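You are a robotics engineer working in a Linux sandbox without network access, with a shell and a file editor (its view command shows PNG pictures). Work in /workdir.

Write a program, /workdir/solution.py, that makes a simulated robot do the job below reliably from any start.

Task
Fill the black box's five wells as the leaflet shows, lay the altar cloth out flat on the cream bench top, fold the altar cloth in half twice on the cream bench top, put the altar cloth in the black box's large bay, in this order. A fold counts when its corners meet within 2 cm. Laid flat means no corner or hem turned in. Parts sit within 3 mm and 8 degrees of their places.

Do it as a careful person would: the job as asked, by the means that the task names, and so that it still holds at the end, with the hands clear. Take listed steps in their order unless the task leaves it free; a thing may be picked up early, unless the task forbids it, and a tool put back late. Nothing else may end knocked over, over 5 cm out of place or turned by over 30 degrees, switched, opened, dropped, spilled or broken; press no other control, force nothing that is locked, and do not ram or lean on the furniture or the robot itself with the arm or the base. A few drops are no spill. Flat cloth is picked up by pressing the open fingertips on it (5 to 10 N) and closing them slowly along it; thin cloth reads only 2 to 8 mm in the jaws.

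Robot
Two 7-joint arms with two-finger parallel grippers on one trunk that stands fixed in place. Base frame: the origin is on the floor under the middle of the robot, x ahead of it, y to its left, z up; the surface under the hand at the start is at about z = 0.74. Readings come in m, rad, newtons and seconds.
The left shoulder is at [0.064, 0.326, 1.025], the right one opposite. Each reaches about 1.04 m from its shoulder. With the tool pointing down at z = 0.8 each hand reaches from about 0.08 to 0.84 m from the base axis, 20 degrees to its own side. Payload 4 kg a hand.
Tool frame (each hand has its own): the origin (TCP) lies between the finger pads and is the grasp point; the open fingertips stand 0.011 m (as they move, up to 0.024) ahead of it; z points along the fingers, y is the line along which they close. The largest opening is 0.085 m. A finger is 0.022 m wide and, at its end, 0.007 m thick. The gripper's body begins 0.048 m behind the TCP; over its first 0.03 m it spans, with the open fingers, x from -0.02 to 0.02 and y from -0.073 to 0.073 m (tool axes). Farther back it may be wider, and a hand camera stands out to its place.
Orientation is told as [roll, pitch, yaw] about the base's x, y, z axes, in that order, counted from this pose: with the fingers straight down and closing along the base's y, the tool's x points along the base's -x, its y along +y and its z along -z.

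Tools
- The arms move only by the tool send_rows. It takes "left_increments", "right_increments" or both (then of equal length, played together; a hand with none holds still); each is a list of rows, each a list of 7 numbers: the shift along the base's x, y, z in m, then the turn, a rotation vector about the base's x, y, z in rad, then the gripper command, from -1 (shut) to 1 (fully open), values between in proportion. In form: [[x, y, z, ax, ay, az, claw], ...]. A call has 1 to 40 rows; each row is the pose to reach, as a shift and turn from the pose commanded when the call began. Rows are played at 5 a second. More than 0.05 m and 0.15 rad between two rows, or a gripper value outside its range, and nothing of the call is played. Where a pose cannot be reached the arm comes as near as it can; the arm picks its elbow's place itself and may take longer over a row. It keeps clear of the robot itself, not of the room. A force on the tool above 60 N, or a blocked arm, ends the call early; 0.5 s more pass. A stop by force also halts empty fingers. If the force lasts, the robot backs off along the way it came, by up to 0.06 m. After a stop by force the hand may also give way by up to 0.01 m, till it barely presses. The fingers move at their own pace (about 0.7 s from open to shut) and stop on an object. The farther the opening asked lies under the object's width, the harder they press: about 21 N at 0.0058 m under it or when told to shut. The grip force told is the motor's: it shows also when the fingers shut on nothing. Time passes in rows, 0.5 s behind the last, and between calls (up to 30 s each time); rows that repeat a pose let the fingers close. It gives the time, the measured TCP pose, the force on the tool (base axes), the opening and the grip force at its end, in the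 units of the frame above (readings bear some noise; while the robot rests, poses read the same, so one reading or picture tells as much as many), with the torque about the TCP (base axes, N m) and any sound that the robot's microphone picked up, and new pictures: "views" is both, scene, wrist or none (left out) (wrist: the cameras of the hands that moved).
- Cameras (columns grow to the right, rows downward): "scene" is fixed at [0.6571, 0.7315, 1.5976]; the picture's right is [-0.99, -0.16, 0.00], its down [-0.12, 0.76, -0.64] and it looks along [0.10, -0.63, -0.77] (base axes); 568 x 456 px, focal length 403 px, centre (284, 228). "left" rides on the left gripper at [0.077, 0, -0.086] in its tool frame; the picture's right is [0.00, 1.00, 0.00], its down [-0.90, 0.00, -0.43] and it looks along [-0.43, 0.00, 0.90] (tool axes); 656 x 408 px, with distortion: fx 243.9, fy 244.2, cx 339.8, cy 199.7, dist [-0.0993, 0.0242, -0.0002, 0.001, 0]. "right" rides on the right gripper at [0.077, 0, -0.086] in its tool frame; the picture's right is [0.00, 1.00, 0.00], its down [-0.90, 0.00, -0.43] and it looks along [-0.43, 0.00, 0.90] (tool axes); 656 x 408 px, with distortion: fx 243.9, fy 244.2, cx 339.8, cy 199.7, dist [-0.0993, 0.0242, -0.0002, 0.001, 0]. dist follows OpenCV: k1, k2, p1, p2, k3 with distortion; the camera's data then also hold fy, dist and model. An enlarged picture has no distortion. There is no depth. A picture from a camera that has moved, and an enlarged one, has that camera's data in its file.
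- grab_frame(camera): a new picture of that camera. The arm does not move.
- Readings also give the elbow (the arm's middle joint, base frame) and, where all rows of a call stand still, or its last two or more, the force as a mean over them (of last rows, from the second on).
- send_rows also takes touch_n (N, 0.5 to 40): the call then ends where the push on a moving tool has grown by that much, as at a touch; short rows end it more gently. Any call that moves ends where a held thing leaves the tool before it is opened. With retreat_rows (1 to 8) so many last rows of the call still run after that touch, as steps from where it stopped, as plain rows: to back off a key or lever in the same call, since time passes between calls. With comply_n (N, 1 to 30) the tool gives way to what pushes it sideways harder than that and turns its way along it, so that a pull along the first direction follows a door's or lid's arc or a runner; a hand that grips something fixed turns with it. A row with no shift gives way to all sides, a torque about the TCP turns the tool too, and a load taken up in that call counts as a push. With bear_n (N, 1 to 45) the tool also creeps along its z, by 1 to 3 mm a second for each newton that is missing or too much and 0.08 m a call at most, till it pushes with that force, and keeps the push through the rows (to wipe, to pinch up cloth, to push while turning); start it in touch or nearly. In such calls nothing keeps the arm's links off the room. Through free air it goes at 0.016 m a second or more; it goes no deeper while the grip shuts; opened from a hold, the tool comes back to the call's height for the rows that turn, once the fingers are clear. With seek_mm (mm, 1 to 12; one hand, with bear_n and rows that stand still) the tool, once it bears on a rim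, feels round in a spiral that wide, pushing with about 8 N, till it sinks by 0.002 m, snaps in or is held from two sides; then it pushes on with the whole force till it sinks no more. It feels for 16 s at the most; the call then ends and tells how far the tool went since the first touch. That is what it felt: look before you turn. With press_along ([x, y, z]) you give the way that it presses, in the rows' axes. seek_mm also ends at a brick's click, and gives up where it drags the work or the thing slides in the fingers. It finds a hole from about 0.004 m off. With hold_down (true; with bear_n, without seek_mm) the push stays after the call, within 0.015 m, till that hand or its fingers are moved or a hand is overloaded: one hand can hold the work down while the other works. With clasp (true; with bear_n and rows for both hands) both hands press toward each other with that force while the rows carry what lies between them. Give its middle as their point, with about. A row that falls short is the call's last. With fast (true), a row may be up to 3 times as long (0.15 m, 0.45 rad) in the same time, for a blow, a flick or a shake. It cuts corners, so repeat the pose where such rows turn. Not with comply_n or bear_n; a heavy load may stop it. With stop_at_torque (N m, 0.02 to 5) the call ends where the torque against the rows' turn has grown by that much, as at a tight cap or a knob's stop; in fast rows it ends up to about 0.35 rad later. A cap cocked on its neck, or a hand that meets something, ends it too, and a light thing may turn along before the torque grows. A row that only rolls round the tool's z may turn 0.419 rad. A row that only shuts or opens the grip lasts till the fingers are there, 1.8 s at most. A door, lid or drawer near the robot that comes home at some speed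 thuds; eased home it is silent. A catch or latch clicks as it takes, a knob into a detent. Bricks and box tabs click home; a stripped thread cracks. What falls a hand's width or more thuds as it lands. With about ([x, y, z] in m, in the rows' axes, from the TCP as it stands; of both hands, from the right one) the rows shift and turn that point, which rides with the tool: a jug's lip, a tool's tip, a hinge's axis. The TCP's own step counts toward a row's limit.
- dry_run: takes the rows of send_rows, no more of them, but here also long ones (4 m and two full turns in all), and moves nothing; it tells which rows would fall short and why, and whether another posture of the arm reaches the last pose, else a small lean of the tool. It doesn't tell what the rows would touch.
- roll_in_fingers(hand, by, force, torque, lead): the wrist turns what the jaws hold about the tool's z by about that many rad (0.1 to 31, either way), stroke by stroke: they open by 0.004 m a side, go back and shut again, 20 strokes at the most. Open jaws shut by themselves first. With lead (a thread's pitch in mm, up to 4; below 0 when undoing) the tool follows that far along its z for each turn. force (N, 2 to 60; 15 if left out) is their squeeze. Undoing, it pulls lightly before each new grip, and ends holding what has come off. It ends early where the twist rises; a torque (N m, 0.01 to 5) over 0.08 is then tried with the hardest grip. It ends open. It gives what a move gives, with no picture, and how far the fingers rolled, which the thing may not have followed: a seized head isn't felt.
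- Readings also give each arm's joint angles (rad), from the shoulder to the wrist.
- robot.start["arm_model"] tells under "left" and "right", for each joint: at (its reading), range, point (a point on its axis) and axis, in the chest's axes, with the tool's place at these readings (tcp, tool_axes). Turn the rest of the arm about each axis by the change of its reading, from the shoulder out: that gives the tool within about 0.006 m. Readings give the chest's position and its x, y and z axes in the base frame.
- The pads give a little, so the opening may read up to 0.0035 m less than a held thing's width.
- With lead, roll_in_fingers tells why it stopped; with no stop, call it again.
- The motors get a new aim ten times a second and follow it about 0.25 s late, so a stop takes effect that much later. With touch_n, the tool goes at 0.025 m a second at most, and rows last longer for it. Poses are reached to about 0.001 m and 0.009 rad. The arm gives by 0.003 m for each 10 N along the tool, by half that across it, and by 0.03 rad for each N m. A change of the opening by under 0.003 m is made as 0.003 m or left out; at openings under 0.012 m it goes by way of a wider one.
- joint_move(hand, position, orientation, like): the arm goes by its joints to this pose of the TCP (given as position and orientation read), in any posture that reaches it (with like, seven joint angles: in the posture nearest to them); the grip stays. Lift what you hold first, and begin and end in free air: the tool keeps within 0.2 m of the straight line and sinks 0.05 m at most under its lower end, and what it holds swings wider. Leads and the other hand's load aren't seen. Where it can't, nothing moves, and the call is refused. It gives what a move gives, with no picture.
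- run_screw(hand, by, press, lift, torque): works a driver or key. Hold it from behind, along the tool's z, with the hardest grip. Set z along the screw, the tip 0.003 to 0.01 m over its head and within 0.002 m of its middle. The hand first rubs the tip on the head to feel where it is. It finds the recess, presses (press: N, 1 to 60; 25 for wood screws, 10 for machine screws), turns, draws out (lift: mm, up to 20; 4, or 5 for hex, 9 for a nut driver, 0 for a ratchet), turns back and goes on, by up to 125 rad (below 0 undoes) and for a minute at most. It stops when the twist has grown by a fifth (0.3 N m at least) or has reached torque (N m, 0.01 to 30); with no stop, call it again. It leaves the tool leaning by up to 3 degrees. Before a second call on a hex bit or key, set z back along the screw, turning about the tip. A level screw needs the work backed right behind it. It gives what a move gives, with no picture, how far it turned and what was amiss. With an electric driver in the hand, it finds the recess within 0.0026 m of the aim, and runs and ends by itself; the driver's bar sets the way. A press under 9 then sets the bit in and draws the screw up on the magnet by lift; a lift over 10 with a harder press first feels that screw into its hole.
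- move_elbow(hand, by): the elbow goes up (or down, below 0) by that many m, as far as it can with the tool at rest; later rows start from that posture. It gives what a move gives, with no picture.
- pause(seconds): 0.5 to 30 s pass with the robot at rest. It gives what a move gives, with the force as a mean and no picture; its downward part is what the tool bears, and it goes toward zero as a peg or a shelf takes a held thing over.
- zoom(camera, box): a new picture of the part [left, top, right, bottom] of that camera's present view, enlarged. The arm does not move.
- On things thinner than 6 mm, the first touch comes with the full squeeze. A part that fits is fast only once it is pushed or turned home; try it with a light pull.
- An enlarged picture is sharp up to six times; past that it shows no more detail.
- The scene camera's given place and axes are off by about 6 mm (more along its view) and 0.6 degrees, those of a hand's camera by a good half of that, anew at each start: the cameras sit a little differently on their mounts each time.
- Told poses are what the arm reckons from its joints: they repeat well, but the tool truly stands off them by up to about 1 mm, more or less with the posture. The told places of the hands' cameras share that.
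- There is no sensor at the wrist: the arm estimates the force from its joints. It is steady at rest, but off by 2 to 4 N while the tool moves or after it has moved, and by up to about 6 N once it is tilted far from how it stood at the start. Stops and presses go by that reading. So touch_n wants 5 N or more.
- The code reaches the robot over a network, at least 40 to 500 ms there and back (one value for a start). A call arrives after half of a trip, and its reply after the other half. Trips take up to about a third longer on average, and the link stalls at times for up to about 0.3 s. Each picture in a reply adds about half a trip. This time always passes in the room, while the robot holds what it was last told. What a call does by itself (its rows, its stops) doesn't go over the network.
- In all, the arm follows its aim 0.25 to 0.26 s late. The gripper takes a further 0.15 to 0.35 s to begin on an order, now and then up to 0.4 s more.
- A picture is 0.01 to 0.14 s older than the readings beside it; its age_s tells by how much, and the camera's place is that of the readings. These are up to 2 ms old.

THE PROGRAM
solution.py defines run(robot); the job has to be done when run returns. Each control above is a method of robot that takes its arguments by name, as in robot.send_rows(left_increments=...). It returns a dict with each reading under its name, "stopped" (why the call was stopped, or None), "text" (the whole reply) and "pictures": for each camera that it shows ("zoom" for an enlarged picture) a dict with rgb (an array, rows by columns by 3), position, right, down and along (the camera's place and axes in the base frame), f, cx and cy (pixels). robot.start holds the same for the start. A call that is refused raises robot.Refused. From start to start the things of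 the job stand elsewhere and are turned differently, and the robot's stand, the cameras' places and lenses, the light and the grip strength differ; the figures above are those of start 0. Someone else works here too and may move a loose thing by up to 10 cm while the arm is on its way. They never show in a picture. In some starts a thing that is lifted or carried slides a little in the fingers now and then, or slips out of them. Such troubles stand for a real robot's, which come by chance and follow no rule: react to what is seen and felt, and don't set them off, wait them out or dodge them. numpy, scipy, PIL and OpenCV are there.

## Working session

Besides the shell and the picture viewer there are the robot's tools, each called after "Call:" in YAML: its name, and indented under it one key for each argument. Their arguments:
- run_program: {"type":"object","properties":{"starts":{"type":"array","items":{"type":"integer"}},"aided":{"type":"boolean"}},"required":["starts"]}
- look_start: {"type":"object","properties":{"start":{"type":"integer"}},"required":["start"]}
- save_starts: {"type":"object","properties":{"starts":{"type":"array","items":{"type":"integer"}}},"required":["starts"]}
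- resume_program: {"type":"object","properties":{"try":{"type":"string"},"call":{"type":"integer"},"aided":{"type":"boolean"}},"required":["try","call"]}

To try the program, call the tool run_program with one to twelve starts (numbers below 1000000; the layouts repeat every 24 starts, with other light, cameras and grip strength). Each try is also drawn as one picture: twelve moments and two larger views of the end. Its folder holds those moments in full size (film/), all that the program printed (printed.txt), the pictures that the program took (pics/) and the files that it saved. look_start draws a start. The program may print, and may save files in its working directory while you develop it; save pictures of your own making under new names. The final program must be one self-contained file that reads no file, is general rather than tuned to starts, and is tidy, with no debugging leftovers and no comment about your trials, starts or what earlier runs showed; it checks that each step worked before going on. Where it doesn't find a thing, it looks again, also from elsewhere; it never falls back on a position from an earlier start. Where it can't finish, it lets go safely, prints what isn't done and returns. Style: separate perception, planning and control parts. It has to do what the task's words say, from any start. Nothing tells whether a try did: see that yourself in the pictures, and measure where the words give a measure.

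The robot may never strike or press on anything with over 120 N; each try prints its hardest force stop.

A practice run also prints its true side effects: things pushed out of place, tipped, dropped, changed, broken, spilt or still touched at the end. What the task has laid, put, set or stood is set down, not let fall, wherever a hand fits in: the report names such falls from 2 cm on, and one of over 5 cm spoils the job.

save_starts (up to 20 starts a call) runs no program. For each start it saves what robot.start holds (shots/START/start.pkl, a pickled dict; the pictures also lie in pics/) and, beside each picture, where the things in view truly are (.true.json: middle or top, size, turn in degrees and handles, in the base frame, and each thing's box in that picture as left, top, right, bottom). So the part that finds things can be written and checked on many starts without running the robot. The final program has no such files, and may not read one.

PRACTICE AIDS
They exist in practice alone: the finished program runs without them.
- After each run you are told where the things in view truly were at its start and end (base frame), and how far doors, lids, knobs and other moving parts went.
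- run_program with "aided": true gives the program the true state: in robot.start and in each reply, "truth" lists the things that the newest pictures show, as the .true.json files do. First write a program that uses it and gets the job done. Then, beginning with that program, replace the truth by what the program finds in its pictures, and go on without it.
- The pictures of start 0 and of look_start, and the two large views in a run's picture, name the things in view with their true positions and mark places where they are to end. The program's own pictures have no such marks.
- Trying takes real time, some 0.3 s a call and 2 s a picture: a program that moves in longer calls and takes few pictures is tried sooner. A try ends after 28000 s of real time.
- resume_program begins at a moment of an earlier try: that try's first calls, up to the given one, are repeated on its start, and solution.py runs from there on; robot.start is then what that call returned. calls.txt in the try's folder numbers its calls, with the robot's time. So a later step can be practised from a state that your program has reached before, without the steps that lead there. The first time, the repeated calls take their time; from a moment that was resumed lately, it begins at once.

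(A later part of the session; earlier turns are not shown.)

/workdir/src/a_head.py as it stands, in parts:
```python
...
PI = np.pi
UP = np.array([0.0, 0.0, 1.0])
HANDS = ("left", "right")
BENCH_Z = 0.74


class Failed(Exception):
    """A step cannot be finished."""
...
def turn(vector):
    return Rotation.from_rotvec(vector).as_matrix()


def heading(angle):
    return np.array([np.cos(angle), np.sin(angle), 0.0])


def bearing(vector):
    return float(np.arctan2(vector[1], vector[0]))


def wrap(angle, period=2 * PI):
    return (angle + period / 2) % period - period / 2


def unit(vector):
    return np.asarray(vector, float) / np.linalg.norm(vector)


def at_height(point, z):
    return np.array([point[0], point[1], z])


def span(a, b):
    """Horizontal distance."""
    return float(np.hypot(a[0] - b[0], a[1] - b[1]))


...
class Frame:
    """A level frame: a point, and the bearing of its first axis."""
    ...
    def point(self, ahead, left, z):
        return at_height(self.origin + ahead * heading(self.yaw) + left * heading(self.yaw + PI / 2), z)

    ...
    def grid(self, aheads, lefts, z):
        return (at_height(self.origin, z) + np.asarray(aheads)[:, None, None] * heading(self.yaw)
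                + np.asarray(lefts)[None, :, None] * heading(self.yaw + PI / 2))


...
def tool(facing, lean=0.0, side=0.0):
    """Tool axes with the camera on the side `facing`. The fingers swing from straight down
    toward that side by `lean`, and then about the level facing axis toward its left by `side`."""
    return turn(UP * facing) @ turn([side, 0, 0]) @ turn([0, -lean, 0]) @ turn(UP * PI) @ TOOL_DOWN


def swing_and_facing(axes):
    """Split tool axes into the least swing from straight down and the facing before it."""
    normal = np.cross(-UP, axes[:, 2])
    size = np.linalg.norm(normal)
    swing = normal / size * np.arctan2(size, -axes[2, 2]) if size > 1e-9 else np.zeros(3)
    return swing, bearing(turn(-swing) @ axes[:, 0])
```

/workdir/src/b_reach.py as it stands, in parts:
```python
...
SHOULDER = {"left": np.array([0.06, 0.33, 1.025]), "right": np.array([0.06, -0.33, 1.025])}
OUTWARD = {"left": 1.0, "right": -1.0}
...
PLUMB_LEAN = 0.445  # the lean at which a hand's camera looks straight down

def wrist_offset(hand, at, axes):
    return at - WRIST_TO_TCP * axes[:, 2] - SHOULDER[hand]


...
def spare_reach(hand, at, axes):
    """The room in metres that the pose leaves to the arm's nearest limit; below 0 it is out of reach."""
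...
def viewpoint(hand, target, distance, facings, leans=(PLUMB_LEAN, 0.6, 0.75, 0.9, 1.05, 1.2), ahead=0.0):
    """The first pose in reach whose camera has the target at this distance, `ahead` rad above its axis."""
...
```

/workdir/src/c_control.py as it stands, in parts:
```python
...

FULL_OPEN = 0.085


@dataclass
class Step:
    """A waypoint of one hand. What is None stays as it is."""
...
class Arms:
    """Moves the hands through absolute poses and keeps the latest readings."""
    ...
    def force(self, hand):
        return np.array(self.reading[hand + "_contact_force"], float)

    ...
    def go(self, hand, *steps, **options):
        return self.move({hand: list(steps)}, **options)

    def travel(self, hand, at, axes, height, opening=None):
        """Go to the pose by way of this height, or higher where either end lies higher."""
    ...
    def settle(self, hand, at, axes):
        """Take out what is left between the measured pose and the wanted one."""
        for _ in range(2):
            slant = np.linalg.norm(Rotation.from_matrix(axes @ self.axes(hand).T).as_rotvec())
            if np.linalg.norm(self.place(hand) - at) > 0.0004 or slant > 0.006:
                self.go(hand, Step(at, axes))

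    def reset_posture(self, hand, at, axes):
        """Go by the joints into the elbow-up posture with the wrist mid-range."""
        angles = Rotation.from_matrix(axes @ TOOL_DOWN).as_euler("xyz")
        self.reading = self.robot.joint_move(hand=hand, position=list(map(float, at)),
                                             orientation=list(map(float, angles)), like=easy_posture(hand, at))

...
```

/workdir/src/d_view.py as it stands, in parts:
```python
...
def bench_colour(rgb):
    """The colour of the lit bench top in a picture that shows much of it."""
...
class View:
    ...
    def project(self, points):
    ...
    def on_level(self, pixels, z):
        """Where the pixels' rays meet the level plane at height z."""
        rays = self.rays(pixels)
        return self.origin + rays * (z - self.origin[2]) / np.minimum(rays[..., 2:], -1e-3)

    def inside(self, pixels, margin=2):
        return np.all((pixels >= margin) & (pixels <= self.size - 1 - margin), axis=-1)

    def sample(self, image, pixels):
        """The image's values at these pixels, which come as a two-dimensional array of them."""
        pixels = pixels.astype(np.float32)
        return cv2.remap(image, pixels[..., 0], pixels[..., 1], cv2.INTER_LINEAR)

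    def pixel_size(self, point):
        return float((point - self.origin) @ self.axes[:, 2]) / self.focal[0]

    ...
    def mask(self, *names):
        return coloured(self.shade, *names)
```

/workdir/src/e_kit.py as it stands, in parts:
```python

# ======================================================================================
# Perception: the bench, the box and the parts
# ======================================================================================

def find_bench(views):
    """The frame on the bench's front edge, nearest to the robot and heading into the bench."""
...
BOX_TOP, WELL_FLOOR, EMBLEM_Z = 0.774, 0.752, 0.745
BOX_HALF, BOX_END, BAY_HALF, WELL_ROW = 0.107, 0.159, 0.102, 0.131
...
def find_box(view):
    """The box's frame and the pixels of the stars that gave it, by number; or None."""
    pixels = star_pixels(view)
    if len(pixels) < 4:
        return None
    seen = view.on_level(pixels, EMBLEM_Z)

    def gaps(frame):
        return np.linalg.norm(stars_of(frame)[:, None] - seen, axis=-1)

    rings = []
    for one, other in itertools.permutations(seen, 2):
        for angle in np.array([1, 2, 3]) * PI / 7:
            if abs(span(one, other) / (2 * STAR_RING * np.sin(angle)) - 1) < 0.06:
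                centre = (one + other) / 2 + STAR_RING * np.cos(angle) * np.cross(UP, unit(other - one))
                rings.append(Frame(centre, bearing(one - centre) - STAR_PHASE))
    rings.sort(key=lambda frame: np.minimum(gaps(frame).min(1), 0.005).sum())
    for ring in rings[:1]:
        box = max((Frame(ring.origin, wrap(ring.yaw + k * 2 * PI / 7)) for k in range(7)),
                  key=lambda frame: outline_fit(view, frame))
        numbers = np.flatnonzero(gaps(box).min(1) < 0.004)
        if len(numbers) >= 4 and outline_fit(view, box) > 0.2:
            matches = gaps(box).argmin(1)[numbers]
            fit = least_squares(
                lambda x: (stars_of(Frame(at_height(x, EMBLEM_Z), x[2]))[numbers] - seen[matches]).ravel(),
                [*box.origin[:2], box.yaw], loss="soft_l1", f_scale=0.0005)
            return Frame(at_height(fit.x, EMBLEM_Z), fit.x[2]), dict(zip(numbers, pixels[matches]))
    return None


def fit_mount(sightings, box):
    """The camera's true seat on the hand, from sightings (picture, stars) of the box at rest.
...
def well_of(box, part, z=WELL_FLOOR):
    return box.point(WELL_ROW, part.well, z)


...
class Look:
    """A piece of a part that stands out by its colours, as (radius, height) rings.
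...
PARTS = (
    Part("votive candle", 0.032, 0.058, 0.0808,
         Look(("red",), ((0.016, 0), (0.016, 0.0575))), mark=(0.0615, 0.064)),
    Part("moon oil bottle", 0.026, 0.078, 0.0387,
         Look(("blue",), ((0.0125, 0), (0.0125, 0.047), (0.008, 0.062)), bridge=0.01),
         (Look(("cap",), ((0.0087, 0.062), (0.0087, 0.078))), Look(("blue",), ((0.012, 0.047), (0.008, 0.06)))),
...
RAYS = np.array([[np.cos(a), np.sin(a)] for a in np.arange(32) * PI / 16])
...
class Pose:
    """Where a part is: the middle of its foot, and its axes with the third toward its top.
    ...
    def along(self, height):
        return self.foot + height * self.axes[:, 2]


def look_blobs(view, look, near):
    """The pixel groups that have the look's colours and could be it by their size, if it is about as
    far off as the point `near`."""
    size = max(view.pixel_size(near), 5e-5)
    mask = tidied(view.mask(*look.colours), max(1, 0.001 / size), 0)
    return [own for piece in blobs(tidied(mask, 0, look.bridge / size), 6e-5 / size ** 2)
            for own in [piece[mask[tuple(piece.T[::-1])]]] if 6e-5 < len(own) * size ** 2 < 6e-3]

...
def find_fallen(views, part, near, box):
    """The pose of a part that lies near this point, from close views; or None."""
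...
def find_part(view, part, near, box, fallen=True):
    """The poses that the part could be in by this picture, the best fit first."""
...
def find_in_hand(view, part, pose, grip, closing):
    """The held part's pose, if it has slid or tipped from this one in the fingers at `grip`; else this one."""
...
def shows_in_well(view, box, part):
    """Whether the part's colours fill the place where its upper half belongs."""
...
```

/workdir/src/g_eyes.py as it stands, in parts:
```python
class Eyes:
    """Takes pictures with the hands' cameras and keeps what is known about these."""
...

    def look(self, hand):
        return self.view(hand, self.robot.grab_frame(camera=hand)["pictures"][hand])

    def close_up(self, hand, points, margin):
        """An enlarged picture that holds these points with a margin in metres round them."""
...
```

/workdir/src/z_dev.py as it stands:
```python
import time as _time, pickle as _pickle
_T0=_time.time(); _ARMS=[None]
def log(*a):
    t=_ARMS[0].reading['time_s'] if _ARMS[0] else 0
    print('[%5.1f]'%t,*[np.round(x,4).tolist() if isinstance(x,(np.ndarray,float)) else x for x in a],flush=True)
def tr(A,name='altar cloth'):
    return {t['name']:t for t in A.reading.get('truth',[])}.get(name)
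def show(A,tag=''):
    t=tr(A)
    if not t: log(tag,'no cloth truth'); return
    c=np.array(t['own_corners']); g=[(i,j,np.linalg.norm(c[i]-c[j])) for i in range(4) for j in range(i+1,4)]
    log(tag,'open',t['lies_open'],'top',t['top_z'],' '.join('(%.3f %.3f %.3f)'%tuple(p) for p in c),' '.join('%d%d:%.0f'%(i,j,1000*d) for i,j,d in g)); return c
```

View /workdir/tmp/a.png

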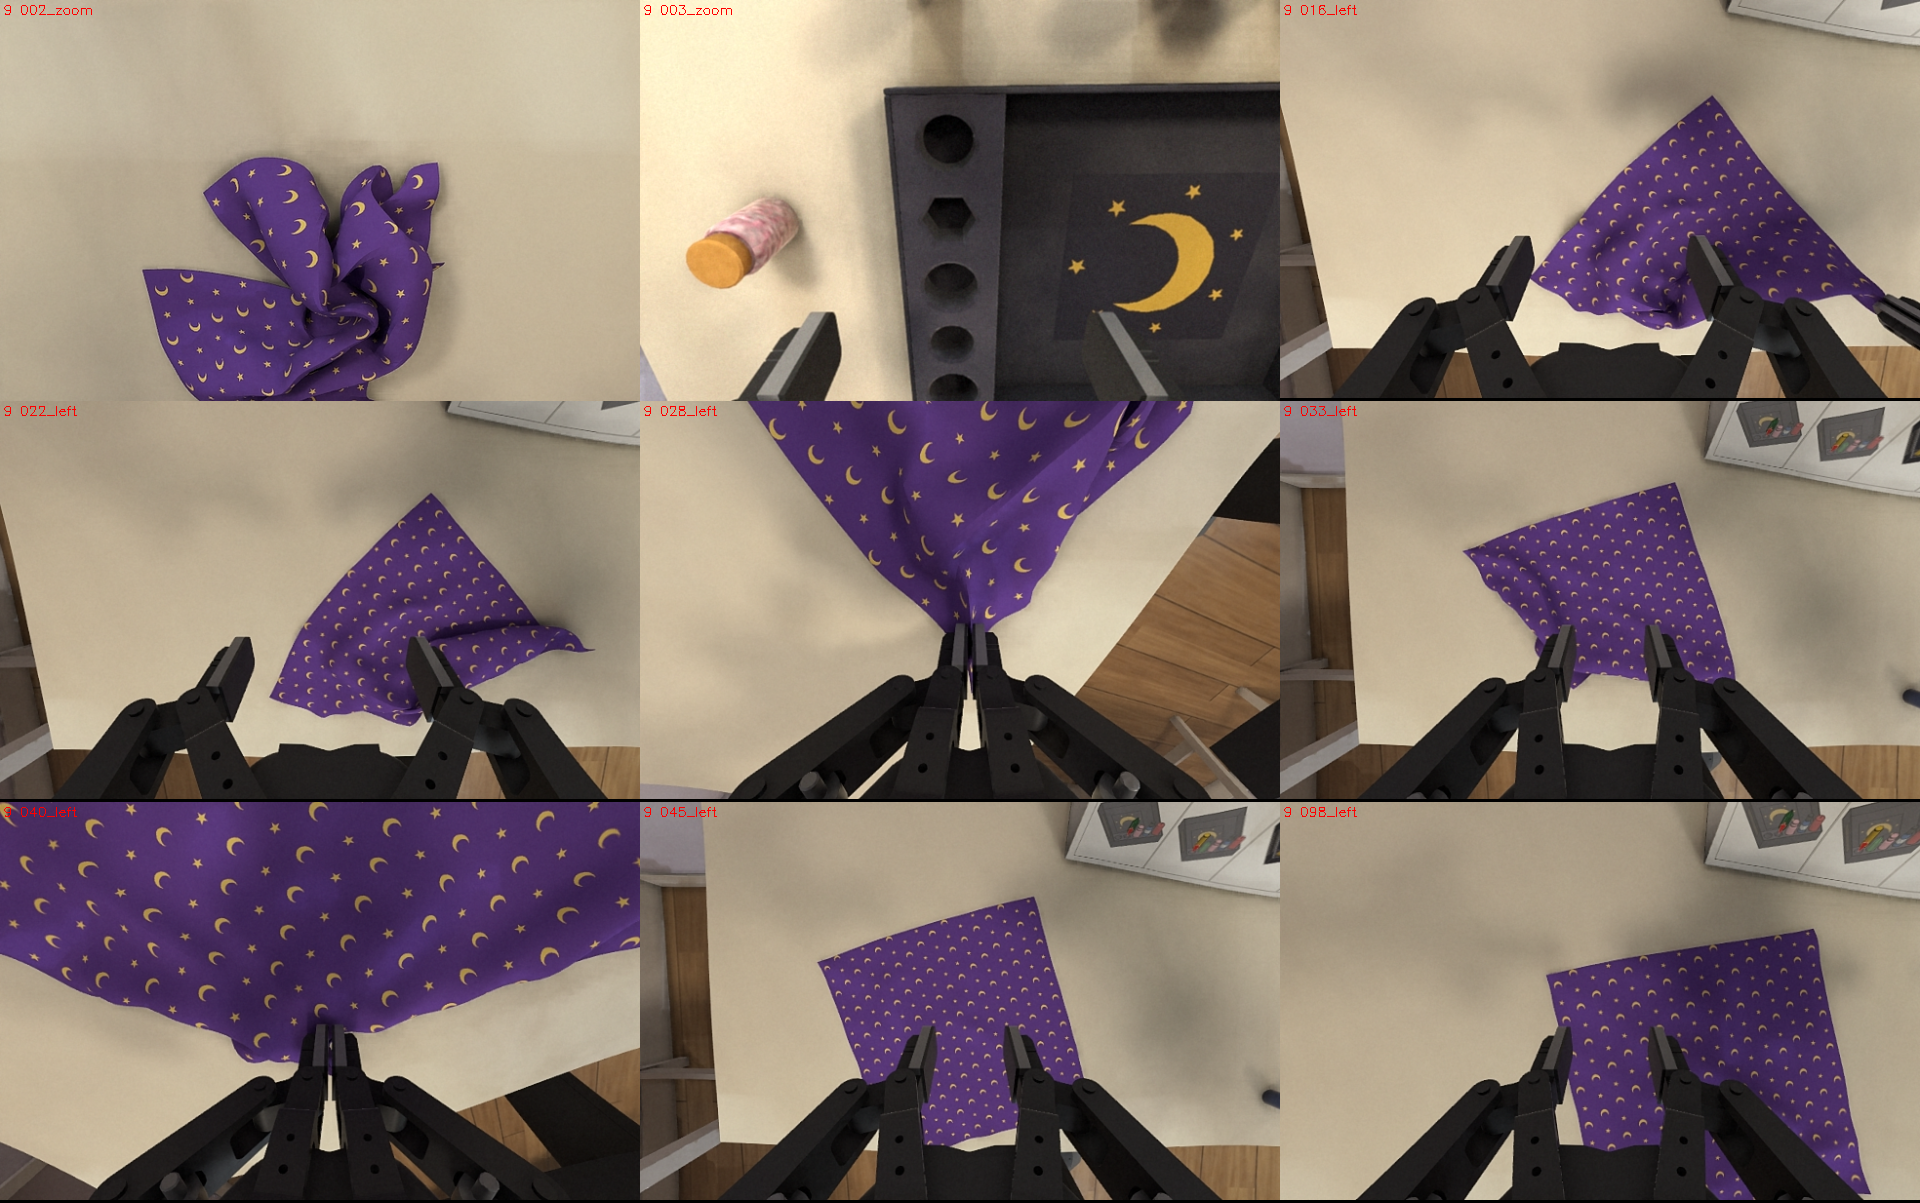

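```bash
cd /workdir; cat > src/f_plan_kit.py <<'EOF'


# ======================================================================================
# Planning: the parts
# ======================================================================================

GRIP_HEIGHT = 0.051  # of the TCP above a standing part's foot
JAW_PLAY = 0.012
OVER_PARTS = 0.875   # a TCP at this height passes over all parts
TIP_AHEAD = 0.022    # of the fingertips before the TCP when nearly shut


@dataclass
class Grasp:
    at: np.ndarray
    axes: np.ndarray
    opening: float
    room: float = 0.0


def obstacle_points(box, poses):
    """Points on the box's rim and on the parts {part: pose}."""
    top = box.grid(np.linspace(-BOX_HALF, BOX_END, 54), np.linspace(-BOX_HALF, BOX_HALF, 44), BOX_TOP).reshape(-1, 3)
    rim = top[np.abs(box.local(top)).max(1) > BAY_HALF - 0.001]
    points = [rim, rim - 0.012 * UP]
    for part, pose in poses.items():
        hull = Look((), tuple((part.width / 2, z) for z in np.linspace(0, part.height, 8)), sides=12)
        points.append(pose.foot + hull.outline @ pose.axes.T)
    return np.vstack(points)


def hand_room(at, axes, opening, points):
    """The least gap between the points and the fingers, their links, the gripper's body and its camera."""
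    local = (points - at) @ axes
    local[:, 1] = np.abs(local[:, 1])
    half = opening / 2
    blocks = np.array([[(-0.011, half, -0.005), (0.011, half + 0.009, TIP_AHEAD)],
                       [(-0.014, half, -0.025), (0.014, half + 0.017, -0.005)],
                       [(-0.02, half, -0.048), (0.02, half + 0.032, -0.025)],
                       [(-0.038, 0, -0.3), (0.038, 0.07, -0.06)],
                       [(0.04, 0, -0.12), (0.1, 0.025, -0.07)]])
    beyond = np.maximum(blocks[:, :1] - local, local - blocks[:, 1:])
    return float((np.linalg.norm(np.maximum(beyond, 0), axis=-1) + np.minimum(beyond.max(-1), 0)).min())


def reaches(hand, at, axes, margin=0.005):
    """Whether the hand gets to the pose from above."""
    return min(spare_reach(hand, at, axes), spare_reach(hand, at_height(at, OVER_PARTS), axes)) > margin


def grip_point(foot, facing, lean):
    """Where the TCP is when the pads' ends hold a part that stands on `foot`."""
    return foot + GRIP_HEIGHT * UP - 0.016 * np.sin(lean) * heading(facing)


def seating_facing(hand, box, part, lean):
    """The facing at the well that keeps the fingers out of the row and a prism's faces in line; or None."""
    row = box.yaw + PI / 2
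    facings = [row + side * PI / 6 for side in (-1, 1, -5, 5)] if part.prism else [row, row + PI]
    spares = {facing: min(spare_reach(hand, grip_point(well_of(box, part, z), facing, lean), tool(facing, lean))
                          for z in (WELL_FLOOR, OVER_PARTS - GRIP_HEIGHT + 0.015)) for facing in facings}
    facing = max(spares, key=lambda f: min(spares[f], 0.05) - 0.01 * abs(wrap(f)))
    return facing if spares[facing] > 0.008 else None


def plan_standing_grasp(hand, box, part, pose, points):
    """A grasp of a standing part that is clear of the points and leans as little as the way to its well allows."""
    for lean in np.arange(PLUMB_LEAN, 1.1, 0.05):
        seat = seating_facing(hand, box, part, lean)
        if seat is None:
            continue
        first, step = (bearing(pose.axes[:, 0]), PI / 3) if part.prism else (seat, PI / 18)
        options = []
        for facing in first + np.arange(round(2 * PI / step)) * step:
            grasp = Grasp(grip_point(pose.foot, facing, lean), tool(facing, lean), part.width + JAW_PLAY)
            if reaches(hand, grasp.at, grasp.axes):
                grasp.room = hand_room(grasp.at, grasp.axes, grasp.opening, points)
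                options.append((min(grasp.room, 0.012) - 0.003 * abs(wrap(facing - seat)), grasp))
        if options:
            return max(options, key=lambda option: option[0])[1]
    return None


def plan_lying_grasp(hand, part, pose, points):
    """A grasp of a fallen part. The best kind faces its top, so that raising the hand's lean stands it up."""
    way, options = bearing(pose.axes[:, 2]), []
    kinds = [(0.0, lean, height, 0.02 - 0.004 * lean) for lean in (-0.45, -0.3, -0.15) for height in (0.044, 0.038)]
    kinds += [(swing, lean, part.height / 2, 0.002 * np.cos(swing) ** 2 - 0.002 * abs(lean))
              for swing in (0.0, PI, PI / 2, -PI / 2) for lean in (0.0, 0.3, 0.6, -0.3)]
    for swing, lean, height, merit in kinds:
        axes, middle = tool(way + swing, lean), pose.along(height)
        tips = middle - UP * (part.width / 2 - 0.003 - 0.011 * abs(np.sin(lean)))
        at = tips - TIP_AHEAD * axes[:, 2] + 0.008 * np.sin(lean) * heading(way + swing)
        opening = min(FULL_OPEN, (part.width if np.cos(swing) ** 2 > 0.5 else part.height) + JAW_PLAY)
        if reaches(hand, at, axes):
            room = hand_room(at, axes, opening, points)
            options.append((min(room, 0.002) * 10 + merit, Grasp(at, axes, opening, room)))
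    return max(options, key=lambda option: option[0])[1] if options else None


def plan_set_down(hand, bench, bare, points, held, wanted, near):
    """The TCP pose nearest to `near` that puts a part on a bare spot with the axes wanted(yaw).
    `held` is the part's pose in the tool's frame, and bare(point) tells whether a spot is free."""
    spots = bench.grid(np.arange(0.09, 0.25, 0.03), np.arange(-0.6, 0.6, 0.03), BENCH_Z).reshape(-1, 3)
    for spot in sorted(spots, key=lambda spot: span(spot, near)):
        if np.linalg.norm((points - spot)[:, :2], axis=1).min() < 0.075 or not bare(spot):
            continue
        outward = bearing(spot - SHOULDER[hand])
        for yaw in outward + np.array([-0.35, 0.35, -0.7, 0.7, -1.1, 1.1]):
            pose = wanted(spot, yaw)
            axes = pose.axes @ held.axes.T
            at = pose.foot - axes @ held.foot
            clear = min(hand_room(at - back * axes[:, 2], axes, 0.05, points) for back in (0, 0.06)) > 0.012
            if clear and reaches(hand, at, axes, 0.02) and np.linalg.norm(wrist_offset(hand, at, axes)) > 0.36:
                return at, axes
    return None


def carry_lift(route, points):
    """The height at which a held part's foot passes the points along this route."""
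    way = np.vstack([np.linspace(a, b, 20) for a, b in zip(route, route[1:])])
    near = np.linalg.norm(points[:, None, :2] - way[:, :2], axis=-1).min(1) < 0.06
    return max([BOX_TOP, *points[near, 2]]) + 0.012
EOF
python3 - <<'EOF'
import re
p='/workdir/src/c_control.py'; s=open(p).read()
s=s.replace('FULL_OPEN = 0.085\n\n\n','\n')
s=s.replace('''# ======================================================================================
# Control: the arms''','''

# ======================================================================================
# Control: the arms''')
open(p,'w').write(s)
p='/workdir/src/a_head.py'; s=open(p).read()
s=s.replace('BENCH_Z = 0.74\n','BENCH_Z = 0.74\nFULL_OPEN = 0.085\n')
open(p,'w').write(s)
p='/workdir/src/e_kit.py'; s=open(p).read()
s=s.replace('''    if len(pixels) < 4:
        return None
    seen''','''    if len(pixels) < 5:
        return None
    seen''').replace('if len(numbers) >= 4 and','if len(numbers) >= 5 and')
s=s.replace('''        return self.foot + height * self.axes[:, 2]
''','''        return self.foot + height * self.axes[:, 2]

    def held_at(self, at, axes):
        """This pose in the frame of a tool."""
        return Pose(axes.T @ (self.foot - at), axes.T @ self.axes)

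    def carried_to(self, at, axes):
        """This pose, given in a tool's frame, in the base frame."""
        return Pose(at + axes @ self.foot, axes @ self.axes)
''')
open(p,'w').write(s)
p='/workdir/src/b_reach.py'; s=open(p).read()
s=s.replace('''def wrist_offset(''','''def nearer_hand(point):
    return min(HANDS, key=lambda hand: span(point, SHOULDER[hand]))


def rest_pose(hand):
    return SHOULDER[hand] + [0.4, 0.04 * OUTWARD[hand], 0.0], tool(0.0, 0.2)


def wrist_offset(''',1)
open(p,'w').write(s)
EOF
cat > src/h_wells.py <<'EOF'


# ======================================================================================
# Control: filling the wells
# ======================================================================================

class Wells:
    """Finds the box and the parts and seats these, with the hand that is nearer to the box."""

    def __init__(self, arms, eyes, bench):
        self.arms, self.eyes, self.bench = arms, eyes, bench
        self.hand, self.box, self.overview = "right", None, None
        self.poses, self.seated = {}, set()

    # ---- looking

    def lookouts(self):
        """Pictures of the bench top from one place after another, the box's surroundings first."""
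        lefts = (-0.3, 0.0, -0.55, 0.3, 0.55)
        if self.box:
            lefts = self.bench.local(self.box.origin)[1] + np.array([0.0, 0.2, -0.25, 0.45])
        for ahead, left in itertools.product((0.17, 0.08), lefts):
            target = self.bench.point(ahead, left, BENCH_Z)
            hand = self.hand if self.box else nearer_hand(target)
            facings = (self.bench.yaw, bearing(target - SHOULDER[hand]))
            pose = viewpoint(hand, target, 0.4, facings, ahead=0.2)
            if pose:
                self.hand = hand
                self.arms.travel(hand, *pose, OVER_PARTS, FULL_OPEN)
                self.overview = self.eyes.look(hand, rebalance=True)
                yield self.overview

    def prepare(self):
        """Find the box, calibrate the camera on its stars and note where the parts are."""
        for view in self.lookouts():
            found = find_box(view)
            if found and self.calibrate(view, *found):
                self.note(self.eyes.view(self.hand, view.picture))
                return
        raise Failed("the box was not found")

    def calibrate(self, view, box, stars):
        sightings = [(view.picture, stars)]
        for swing in (1.2, -1.2):
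            facings = [self.bench.yaw + swing * share for share in (1, 0.8, 0.6, 0.4, 0)]
            pose = viewpoint(self.hand, box.origin, 0.24, facings, ahead=0.1)
            if pose:
                self.arms.travel(self.hand, *pose, OVER_PARTS)
                view = self.eyes.look(self.hand)
                sightings += [(view.picture, found[1]) for found in [find_box(view)] if found]
        mount, misfit = fit_mount(sightings, box)
        log("calib", len(sightings), mount, misfit)  # DEV
        if len(sightings) < 3 or misfit > 0.0005:
            return False
        self.eyes.mount[self.hand] = mount
        return self.note_box(self.eyes.view(self.hand, view.picture))

    def note_box(self, view):
        found = find_box(view)
        if found:
            self.box and span(self.box.origin, found[0].origin) > 0.002 and log("BOX MOVED", self.box, found[0])  # DEV
            self.box = found[0]
        return bool(found)

    def sightings(self, view, part, near):
        """The likely poses of the part on the bench's front half, the best first."""
        allowed = 0.0012 + 0.7 * view.pixel_size(at_height(near, BENCH_Z + 0.04))
        return [pose for pose in find_part(view, part, near, self.box)
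                if pose.misfit < allowed and -0.01 < self.bench.local(pose.along(0.03))[0] < 0.4
                and not any(span(pose.foot, well_of(self.box, other)) < 0.012 for other in self.seated)]

    def note(self, view):
        """Note where the picture shows the parts that are still to be seated."""
        middle = view.on_level(view.centre, BENCH_Z)
        for part in set(PARTS) - self.seated:
            for pose in self.sightings(view, part, middle)[:1]:
                self.poses[part] = pose
        log("noted", {p.name[:4]: (q.foot[:2].round(3).tolist(), q.upright, round(q.misfit, 4)) for p, q in self.poses.items()})  # DEV

    def obstacles(self, but=None):
        poses = {**self.poses, **{part: Pose(well_of(self.box, part), np.eye(3)) for part in self.seated}}
        return obstacle_points(self.box, {part: pose for part, pose in poses.items() if part != but})

    def leads(self, part):
        if part in self.poses:
            yield self.poses.pop(part)
        for view in self.lookouts():
            self.note_box(view)
            self.note(view)
            self.poses.pop(part, None)
            yield from self.sightings(view, part, view.on_level(view.centre, BENCH_Z))[:3]

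    def locate(self, part):
        """The part's pose, as seen from close by just now."""
        for lead in self.leads(part):
            for _ in range(3):
                pose = self.inspect_standing(part, lead) if lead.upright else self.inspect_fallen(part, lead)
                log("inspect", part.name, lead.foot, lead.upright, "->", pose and (pose.foot.round(4).tolist(), pose.axes[:, 2].round(2).tolist(), round(pose.misfit, 5)), tell(self.arms, part))  # DEV
                if pose and pose.upright == lead.upright and span(pose.along(0.03), lead.along(0.03)) < 0.012:
                    return pose
                if not pose:
                    view = self.eyes.look(self.hand)
                    self.note_box(view)
                    pose = next((other for other in self.sightings(view, part, lead.foot)
                                 if other.upright != lead.upright or span(other.foot, lead.foot) > 0.012), None)
                if not pose:
                    break
                lead = pose
        raise Failed(f"the {part.name} was not found")

    def inspect_standing(self, part, lead):
        grasp = plan_standing_grasp(self.hand, self.box, part, lead, self.obstacles(part))
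        if not grasp:
            return None
        hover = at_height(grasp.at, lead.foot[2] + 0.122) - 0.012 * unit(at_height(grasp.axes[:, 0], 0))
        self.arms.travel(self.hand, hover, grasp.axes, max(hover[2], OVER_PARTS - 0.01), 0.06)
        view = self.eyes.close_up(self.hand, lead.along(part.height), 0.035)
        poses = find_part(view, part, lead.foot, self.box, fallen=False)
        return poses[0] if poses and poses[0].misfit < 0.0007 else None

    def inspect_fallen(self, part, lead):
        middle, views = lead.along(part.height / 2), []
        outward = bearing(middle - SHOULDER[self.hand])
        above = viewpoint(self.hand, middle, 0.24, (outward,), ahead=0.1)
        for shift in (0.09, -0.09, 0.0) if above else ():
            at = above[0] + shift * heading(outward + PI / 2)
            if spare_reach(self.hand, at, above[1]) > 0:
                self.arms.travel(self.hand, at, above[1], OVER_PARTS, FULL_OPEN)
                views.insert(0, self.eyes.close_up(self.hand, middle, 0.06))
        pose = find_fallen(views, part, middle, self.box)
        return pose if pose and abs(pose.axes[2, 2]) < 0.8 else None

    # ---- handling

    def holds(self, part):
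        return self.arms.opening(self.hand) > part.width - 0.008

    def take(self, part, pose, grasp):
        """Shut the fingers on the part. Returns its pose in the tool's frame, or None with the hand back up."""
        arms, hand = self.arms, self.hand
        top = max(pose.along(part.height)[2], pose.foot[2] + part.width / 2, BOX_TOP)
        above = at_height(grasp.at, top + 0.027)
        arms.travel(hand, above, grasp.axes, max(above[2], min(arms.place(hand)[2], OVER_PARTS - 0.015)), grasp.opening)
        arms.go(hand, Step(grasp.at, grasp.axes), touch_n=8)
        log("take", arms.place(hand) - grasp.at, "room", grasp.room)  # DEV
        if np.linalg.norm(arms.place(hand) - grasp.at) < 0.007:
            arms.go(hand, Step(opening=0.0))
            log("grip", arms.opening(hand))  # DEV
            if abs(arms.opening(hand) - (grasp.opening - JAW_PLAY)) < 0.007:
                held = pose.held_at(arms.place(hand), arms.axes(hand))
                held.foot[1] -= held.along(part.height / 2)[1]
                return held
        self.let_go(grasp.opening)
        return None

    def let_go(self, opening, back=0.0):
        arms, hand = self.arms, self.hand
        clear = arms.place(hand) - back * unit(at_height(arms.axes(hand)[:, 0], 0) + 1e-6) + 0.3 * back * UP
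        arms.go(hand, Step(opening=opening), Step(), Step(), Step(clear), Step(at_height(clear, OVER_PARTS)))

    def put_on_bench(self, part, held, upright):
        """Stand or lay the held part on a free spot; a laid one has its top pointing away from the arm."""
        arms, hand = self.arms, self.hand
        opening = min(FULL_OPEN, arms.opening(hand) + JAW_PLAY + 0.004)
        now = held.carried_to(arms.place(hand), arms.axes(hand))
        facing = swing_and_facing(arms.axes(hand))[1]
        raise_it = Rotation.align_vectors([UP, arms.axes(hand)[:, 1]], [now.axes[:, 2], arms.axes(hand)[:, 1]],
                                          weights=[100, 1])[0].as_matrix()

        def wanted(spot, yaw):
            if upright:
                return Pose(spot, turn(UP * (yaw - facing)) @ raise_it @ now.axes)
            axes = turn(UP * (yaw - bearing(now.axes[:, 2]))) @ now.axes
            return Pose(spot + UP * part.width / 2 - 0.03 * axes[:, 2], axes)

        goal = plan_set_down(hand, self.bench, lambda spot: is_bare(self.overview, spot), self.obstacles(part),
                             held, wanted, now.foot)
        if not goal:
            raise Failed(f"there is no free spot for the {part.name}")
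        at, axes = goal
        log("put on bench", upright, at, axes[:, 2])  # DEV
        if arms.travel(hand, at + 0.015 * UP, axes, OVER_PARTS + 0.015) or self.holds(part):
            arms.go(hand, Step(at - 0.015 * UP), touch_n=7)
            log("touch", arms.place(hand) - at, arms.reading["right_joint angles"])  # DEV
            self.poses[part] = held.carried_to(arms.place(hand), arms.axes(hand))
        self.let_go(opening, back=0.05 if axes[2, 2] > -0.6 else 0.0)
        arms.reset_posture(hand, at_height(at, 0.96), tool(bearing(at - SHOULDER[hand]), PLUMB_LEAN))

    def stand_up(self, part, pose):
        grasp = plan_lying_grasp(self.hand, part, pose, self.obstacles(part))
        if not grasp:
            raise Failed(f"the {part.name} lies out of reach")
        held = self.take(part, pose, grasp)
        if held:
            self.put_on_bench(part, held, upright=held.axes[0, 2] > 0.7 and held.axes[2, 2] < -0.1)

    def seat(self, part, held):
        """Carry the held part to its well and lower it in. True if it has gone to the bottom."""
        arms, hand = self.arms, self.hand
        lean = np.arccos(-arms.axes(hand)[2, 2])
        for attempt in range(3):
            held = self.bring_to_box(part, held, lean)
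            if not held:
                return False
            axes = tool(seating_facing(hand, self.box, part, lean) or self.box.yaw + PI / 2, lean)
            home = well_of(self.box, part) - axes @ held.foot
            over = home + UP * (BOX_TOP - WELL_FLOOR + 0.006)
            if arms.go(hand, Step(at_height(home, arms.place(hand)[2]), axes), Step(over)):
                arms.settle(hand, over, axes)
                arms.go(hand, Step(home - 0.005 * UP, axes), touch_n=7)
            log("insert", attempt, arms.place(hand) - home, arms.force(hand), tell(arms, part))  # DEV
            if not self.holds(part):
                return False
            if attempt and arms.place(hand)[2] > home[2] + 0.012:
                arms.go(hand, Step(rows=2), bear_n=9, seek_mm=5, press_along=[0, 0, -1])
                log("seek", arms.place(hand) - home, arms.reading["text"][:300])  # DEV
            if -0.0045 < arms.place(hand)[2] - home[2] < 0.012:
                self.let_go(part.width + JAW_PLAY)
                return True
        self.put_on_bench(part, held, upright=True)
        return False

    def bring_to_box(self, part, held, lean):
        """Carry the part to the near end of the row, and look at the box and at the part in the fingers.
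        Returns the part's pose in the tool's frame, or None if it is lost."""
        arms, hand = self.arms, self.hand
        facing = seating_facing(hand, self.box, part, lean) or self.box.yaw + PI / 2
        axes, start = tool(facing, lean), arms.place(hand) + arms.axes(hand) @ held.foot
        row = np.sign(np.cos(facing - self.box.yaw - PI / 2))
        for inward, rise in ((0.0, 0.0), (0.06, 0.08), (0.13, 0.15)):
            entry = self.box.point(WELL_ROW - inward, -0.09 * row, 0)
            before = self.box.point(WELL_ROW, part.well - 0.04 * row, 0)
            lift = carry_lift([start, entry, before], self.obstacles(part)) + rise
            at = at_height(entry, lift) - axes @ held.foot
            arms.travel(hand, at, axes, at[2])
            if not self.holds(part):
                log("LOST", arms.place(hand))  # DEV
                return None
            if self.note_box(self.eyes.look(hand)):
                break
        pose = held.carried_to(arms.place(hand), arms.axes(hand))
        view = self.eyes.close_up(hand, [pose.foot, pose.along(part.height)], 0.022)
        seen = find_in_hand(view, part, pose, arms.place(hand), arms.axes(hand)[:, 1])
        log("in hand", lift, Frame(pose.foot, facing).local(seen.foot), seen.foot[2] - pose.foot[2], seen.axes[:, 2], seen.misfit, tell(arms, part, pose, facing))  # DEV
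        return held

    def is_seated(self, part):
        view = self.eyes.look(self.hand)
        self.note_box(view)
        return shows_in_well(view, self.box, part)

    def place(self, part):
        for _ in range(8):
            pose = self.locate(part)
            if not pose.upright:
                self.stand_up(part, pose)
                continue
            grasp = plan_standing_grasp(self.hand, self.box, part, pose, self.obstacles(part))
            held = grasp and self.take(part, pose, grasp)
            if held and self.seat(part, held) and self.is_seated(part):
                self.seated.add(part)
                log("SEATED", part.name, well_of(self.box, part), tell(self.arms, part))  # DEV
                return
        raise Failed(f"the {part.name} would not go into its well")

    def fill(self):
        self.prepare()
        for _ in range(3):
            for part in PARTS:
                if part not in self.seated:
                    self.place(part)
            view = next(view for view in self.lookouts() if self.note_box(view))
            self.seated = {part for part in PARTS if shows_in_well(view, self.box, part)}
            log("check", [p.name for p in self.seated])  # DEV
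            if len(self.seated) == len(PARTS):
                return
        raise Failed("the parts do not stay in their wells")
EOF
cat >> src/e_kit.py <<'EOF'


def is_bare(view, spot, radius=0.05):
    """Whether the picture shows nothing but bench top round this spot."""
    pixels = view.project(spot + np.c_[RAYS, np.zeros(len(RAYS))] * radius * np.array([0.2, 0.6, 1])[:, None, None])
    return view.inside(pixels).all() and view.sample(view.mask("bench").astype(np.float32), pixels).mean() > 0.9
EOF
python3 - <<'EOF'
p='/workdir/src/g_eyes.py'; s=open(p).read()
s=s.replace('''    def look(self, hand):
        return self.view(hand, self.robot.grab_frame(camera=hand)["pictures"][hand])
''','''    def look(self, hand, rebalance=False):
        """A new picture. With `rebalance` the bench top in it sets the camera's white."""
        picture = self.robot.grab_frame(camera=hand)["pictures"][hand]
        if rebalance:
            self.white[hand] = bench_colour(picture["rgb"])
        return self.view(hand, picture)
''')
open(p,'w').write(s)
EOF
cat >> src/z_dev.py <<'EOF'
def tell(A,part,pose=None,facing=0):
    t=tr(A,part.name)
    if not t: return ''
    if pose is None: return 'TRUE %s tilt %s yaw %s z %s'%(t['centre'],t.get('tilt'),t['yaw'],t['foot_top_z'])
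    return 'TRUE d %s dz %.4f tilt %s'%(Frame(pose.foot,facing).local(np.array(t['centre'])).round(4).tolist(),t['foot_top_z'][0]-pose.foot[2],t.get('tilt'))
EOF
cat > dev/b.sh <<'EOF'
#!/bin/bash
cd /workdir; cat src/a_head.py src/d_view.py src/e_kit.py $(ls src/e2_*.py 2>/dev/null) src/b_reach.py src/f_plan_kit.py $(ls src/f2_*.py 2>/dev/null) src/c_control.py src/g_eyes.py src/h_wells.py $(ls src/i_*.py 2>/dev/null) src/z_dev.py dev/$1.py > solution.py; python3 -c "import ast;ast.parse(open('solution.py').read())"
EOF
cat > dev/e41.py <<'EOF'
def run(robot):
    A=Arms(robot); _ARMS[0]=A; E=Eyes(robot,A)
    bench=find_bench([E.view(k,E.lens[k]) for k in HANDS]); log('bench',bench)
    for h in HANDS: A.reset_posture(h,*rest_pose(h))
    Wells(A,E,bench).fill(); log('cpu',_time.process_time(),'real',_time.time()-_T0)
EOF
dev/b.sh e41; python3 -m pyflakes solution.py; grep -n "truth" -c runs/037_start4/printed.txt; head -30 runs/037_start3/printed.txt; grep -n "" runs/038_start4/calls.txt | sed -n 40,55p
```

```text
10
[  0.0] bench Frame(origin=array([0.53998231, 0.00346434, 0.        ]), yaw=np.float64(0.006415572500740003))
[ 15.1] mount [0.0026, -0.0039, -0.0002, 0.0015, -0.0035, -0.003] 0.0002
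[ 15.1] box [0.7711, -0.3508, 0.745] -92.9668
[ 18.3] votive candle f -0.2263 lean 0.445 [0.5927, -0.3213, 0.74] 0.0 misfit 0.0001 0.0004 moved 0.0019 ([0.592, -0.322, 0.769], -90.0)
[ 25.4] grip 0.0316 39.1 [1.0, 0.7, 3.1] [-0.0004, 0.0001, 0.0003]
[ 30.7] inhand truth ([0.0006, -0.001], 0.0, 1, -20.0)
[ 36.2] insert [-0.0003, -0.0005, 0.001] [-1.3, 0.7, 1.9]
[ 39.7]    truth ([0.844, -0.487, 0.781], -16.0, 0, [0.752, 0.81]) [0.8439, -0.4861, 0.752]
[ 43.0] moon oil bottle f -0.0527 lean 0.445 [0.6541, -0.1172, 0.74] 0.0 misfit 0.0003 -0.0003 moved 0.0025 ([0.654, -0.118, 0.779], -130.0)
[ 49.9] grip 0.0257 40.2 [1.1, 0.2, -0.4] [-0.0003, -0.0002, 0.0004]
[ 54.4] inhand truth ([-0.0012, -0.0005], -0.0003, 0, -130.0)
[ 59.7] insert [-0.0001, -0.0006, -0.0001] [-0.6, -1.5, 2.0]
[ 63.0]    truth ([0.802, -0.484, 0.791], -130.0, 0, [0.752, 0.83]) [0.8021, -0.4834, 0.752]
[ 65.5] rose salt jar f 0.1236 lean 0.445 [0.5824, -0.4373, 0.74] 0.0 misfit 0.0001 -0.0002 moved 0.0015 ([0.582, -0.438, 0.771], -107.0)
[ 71.0] grip 0.03 39.8 [2.3, 0.5, 0.7] [-0.0004, -0.0001, 0.0005]
[ 75.4] inhand truth ([-0.0002, -0.0007], -0.0002, 1, -117.0)
[ 78.7] insert [-0.0001, 0.0001, -0.0003] [-1.6, 0.7, 1.9]
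[ 82.4]    truth ([0.761, -0.483, 0.783], -117.0, 0, [0.752, 0.814]) [0.7613, -0.4812, 0.752]
[ 84.5] jade point f -0.0116 lean 0.445 [0.6167, -0.2598, 0.74] 2.4228 misfit 0.0001 -0.0003 moved 0.0013 ([0.616, -0.261, 0.776], -88.0)
[ 90.5] grip 0.0242 39.4 [1.9, 0.3, 2.4] [0.0003, -0.0002, -0.0003]
[ 92.0] stop stopped in row 4 (right hand): the held thing left the tool; the commanded pose is now the measured one []
[ 92.0] carry False 0.0
[ 93.8] inhand truth ([-0.0073, 0.0894], -0.0944, 90, 90.0)
[ 97.9] insert [-0.0004, 0.0001, -0.0046] [-0.7, -1.7, -0.6]
[101.5]    truth ([0.589, -0.226, 0.752], 90.0, 90, [0.74, 0.764]) [0.7218, -0.4804, 0.752]
[103.4] incense tube f -0.0421 lean 0.445 [0.6172, -0.3797, 0.74] 0.0 misfit 0.0001 -0.0002 moved 0.0019 ([0.617, -0.381, 0.772], -115.0)
[108.7] grip 0.0254 39.9 [2.1, 1.0, 1.6] [-0.0002, -0.0004, 0.0004]
[110.4] BOX (array([ 0.7687, -0.3529,  0.745 ]), np.float64(-92.09), 7)
[112.2] inhand truth ([-0.0016, -0.001], 0.0005, 0, -125.0)
[115.6] insert [-0.0, 0.0002, 0.0002] [1.7, 0.0, 1.4]
40:40 105.3 s send_rows
41:41 105.5 s zoom
42:42 108.4 s send_rows
43:43 108.7 s zoom
44:44 111.3 s send_rows
45:45 111.6 s zoom
46:46 114.4 s send_rows
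47:47 114.7 s zoom
48:48 117.6 s send_rows
49:49 117.8 s zoom
python3.13: No module named pyflakes
```

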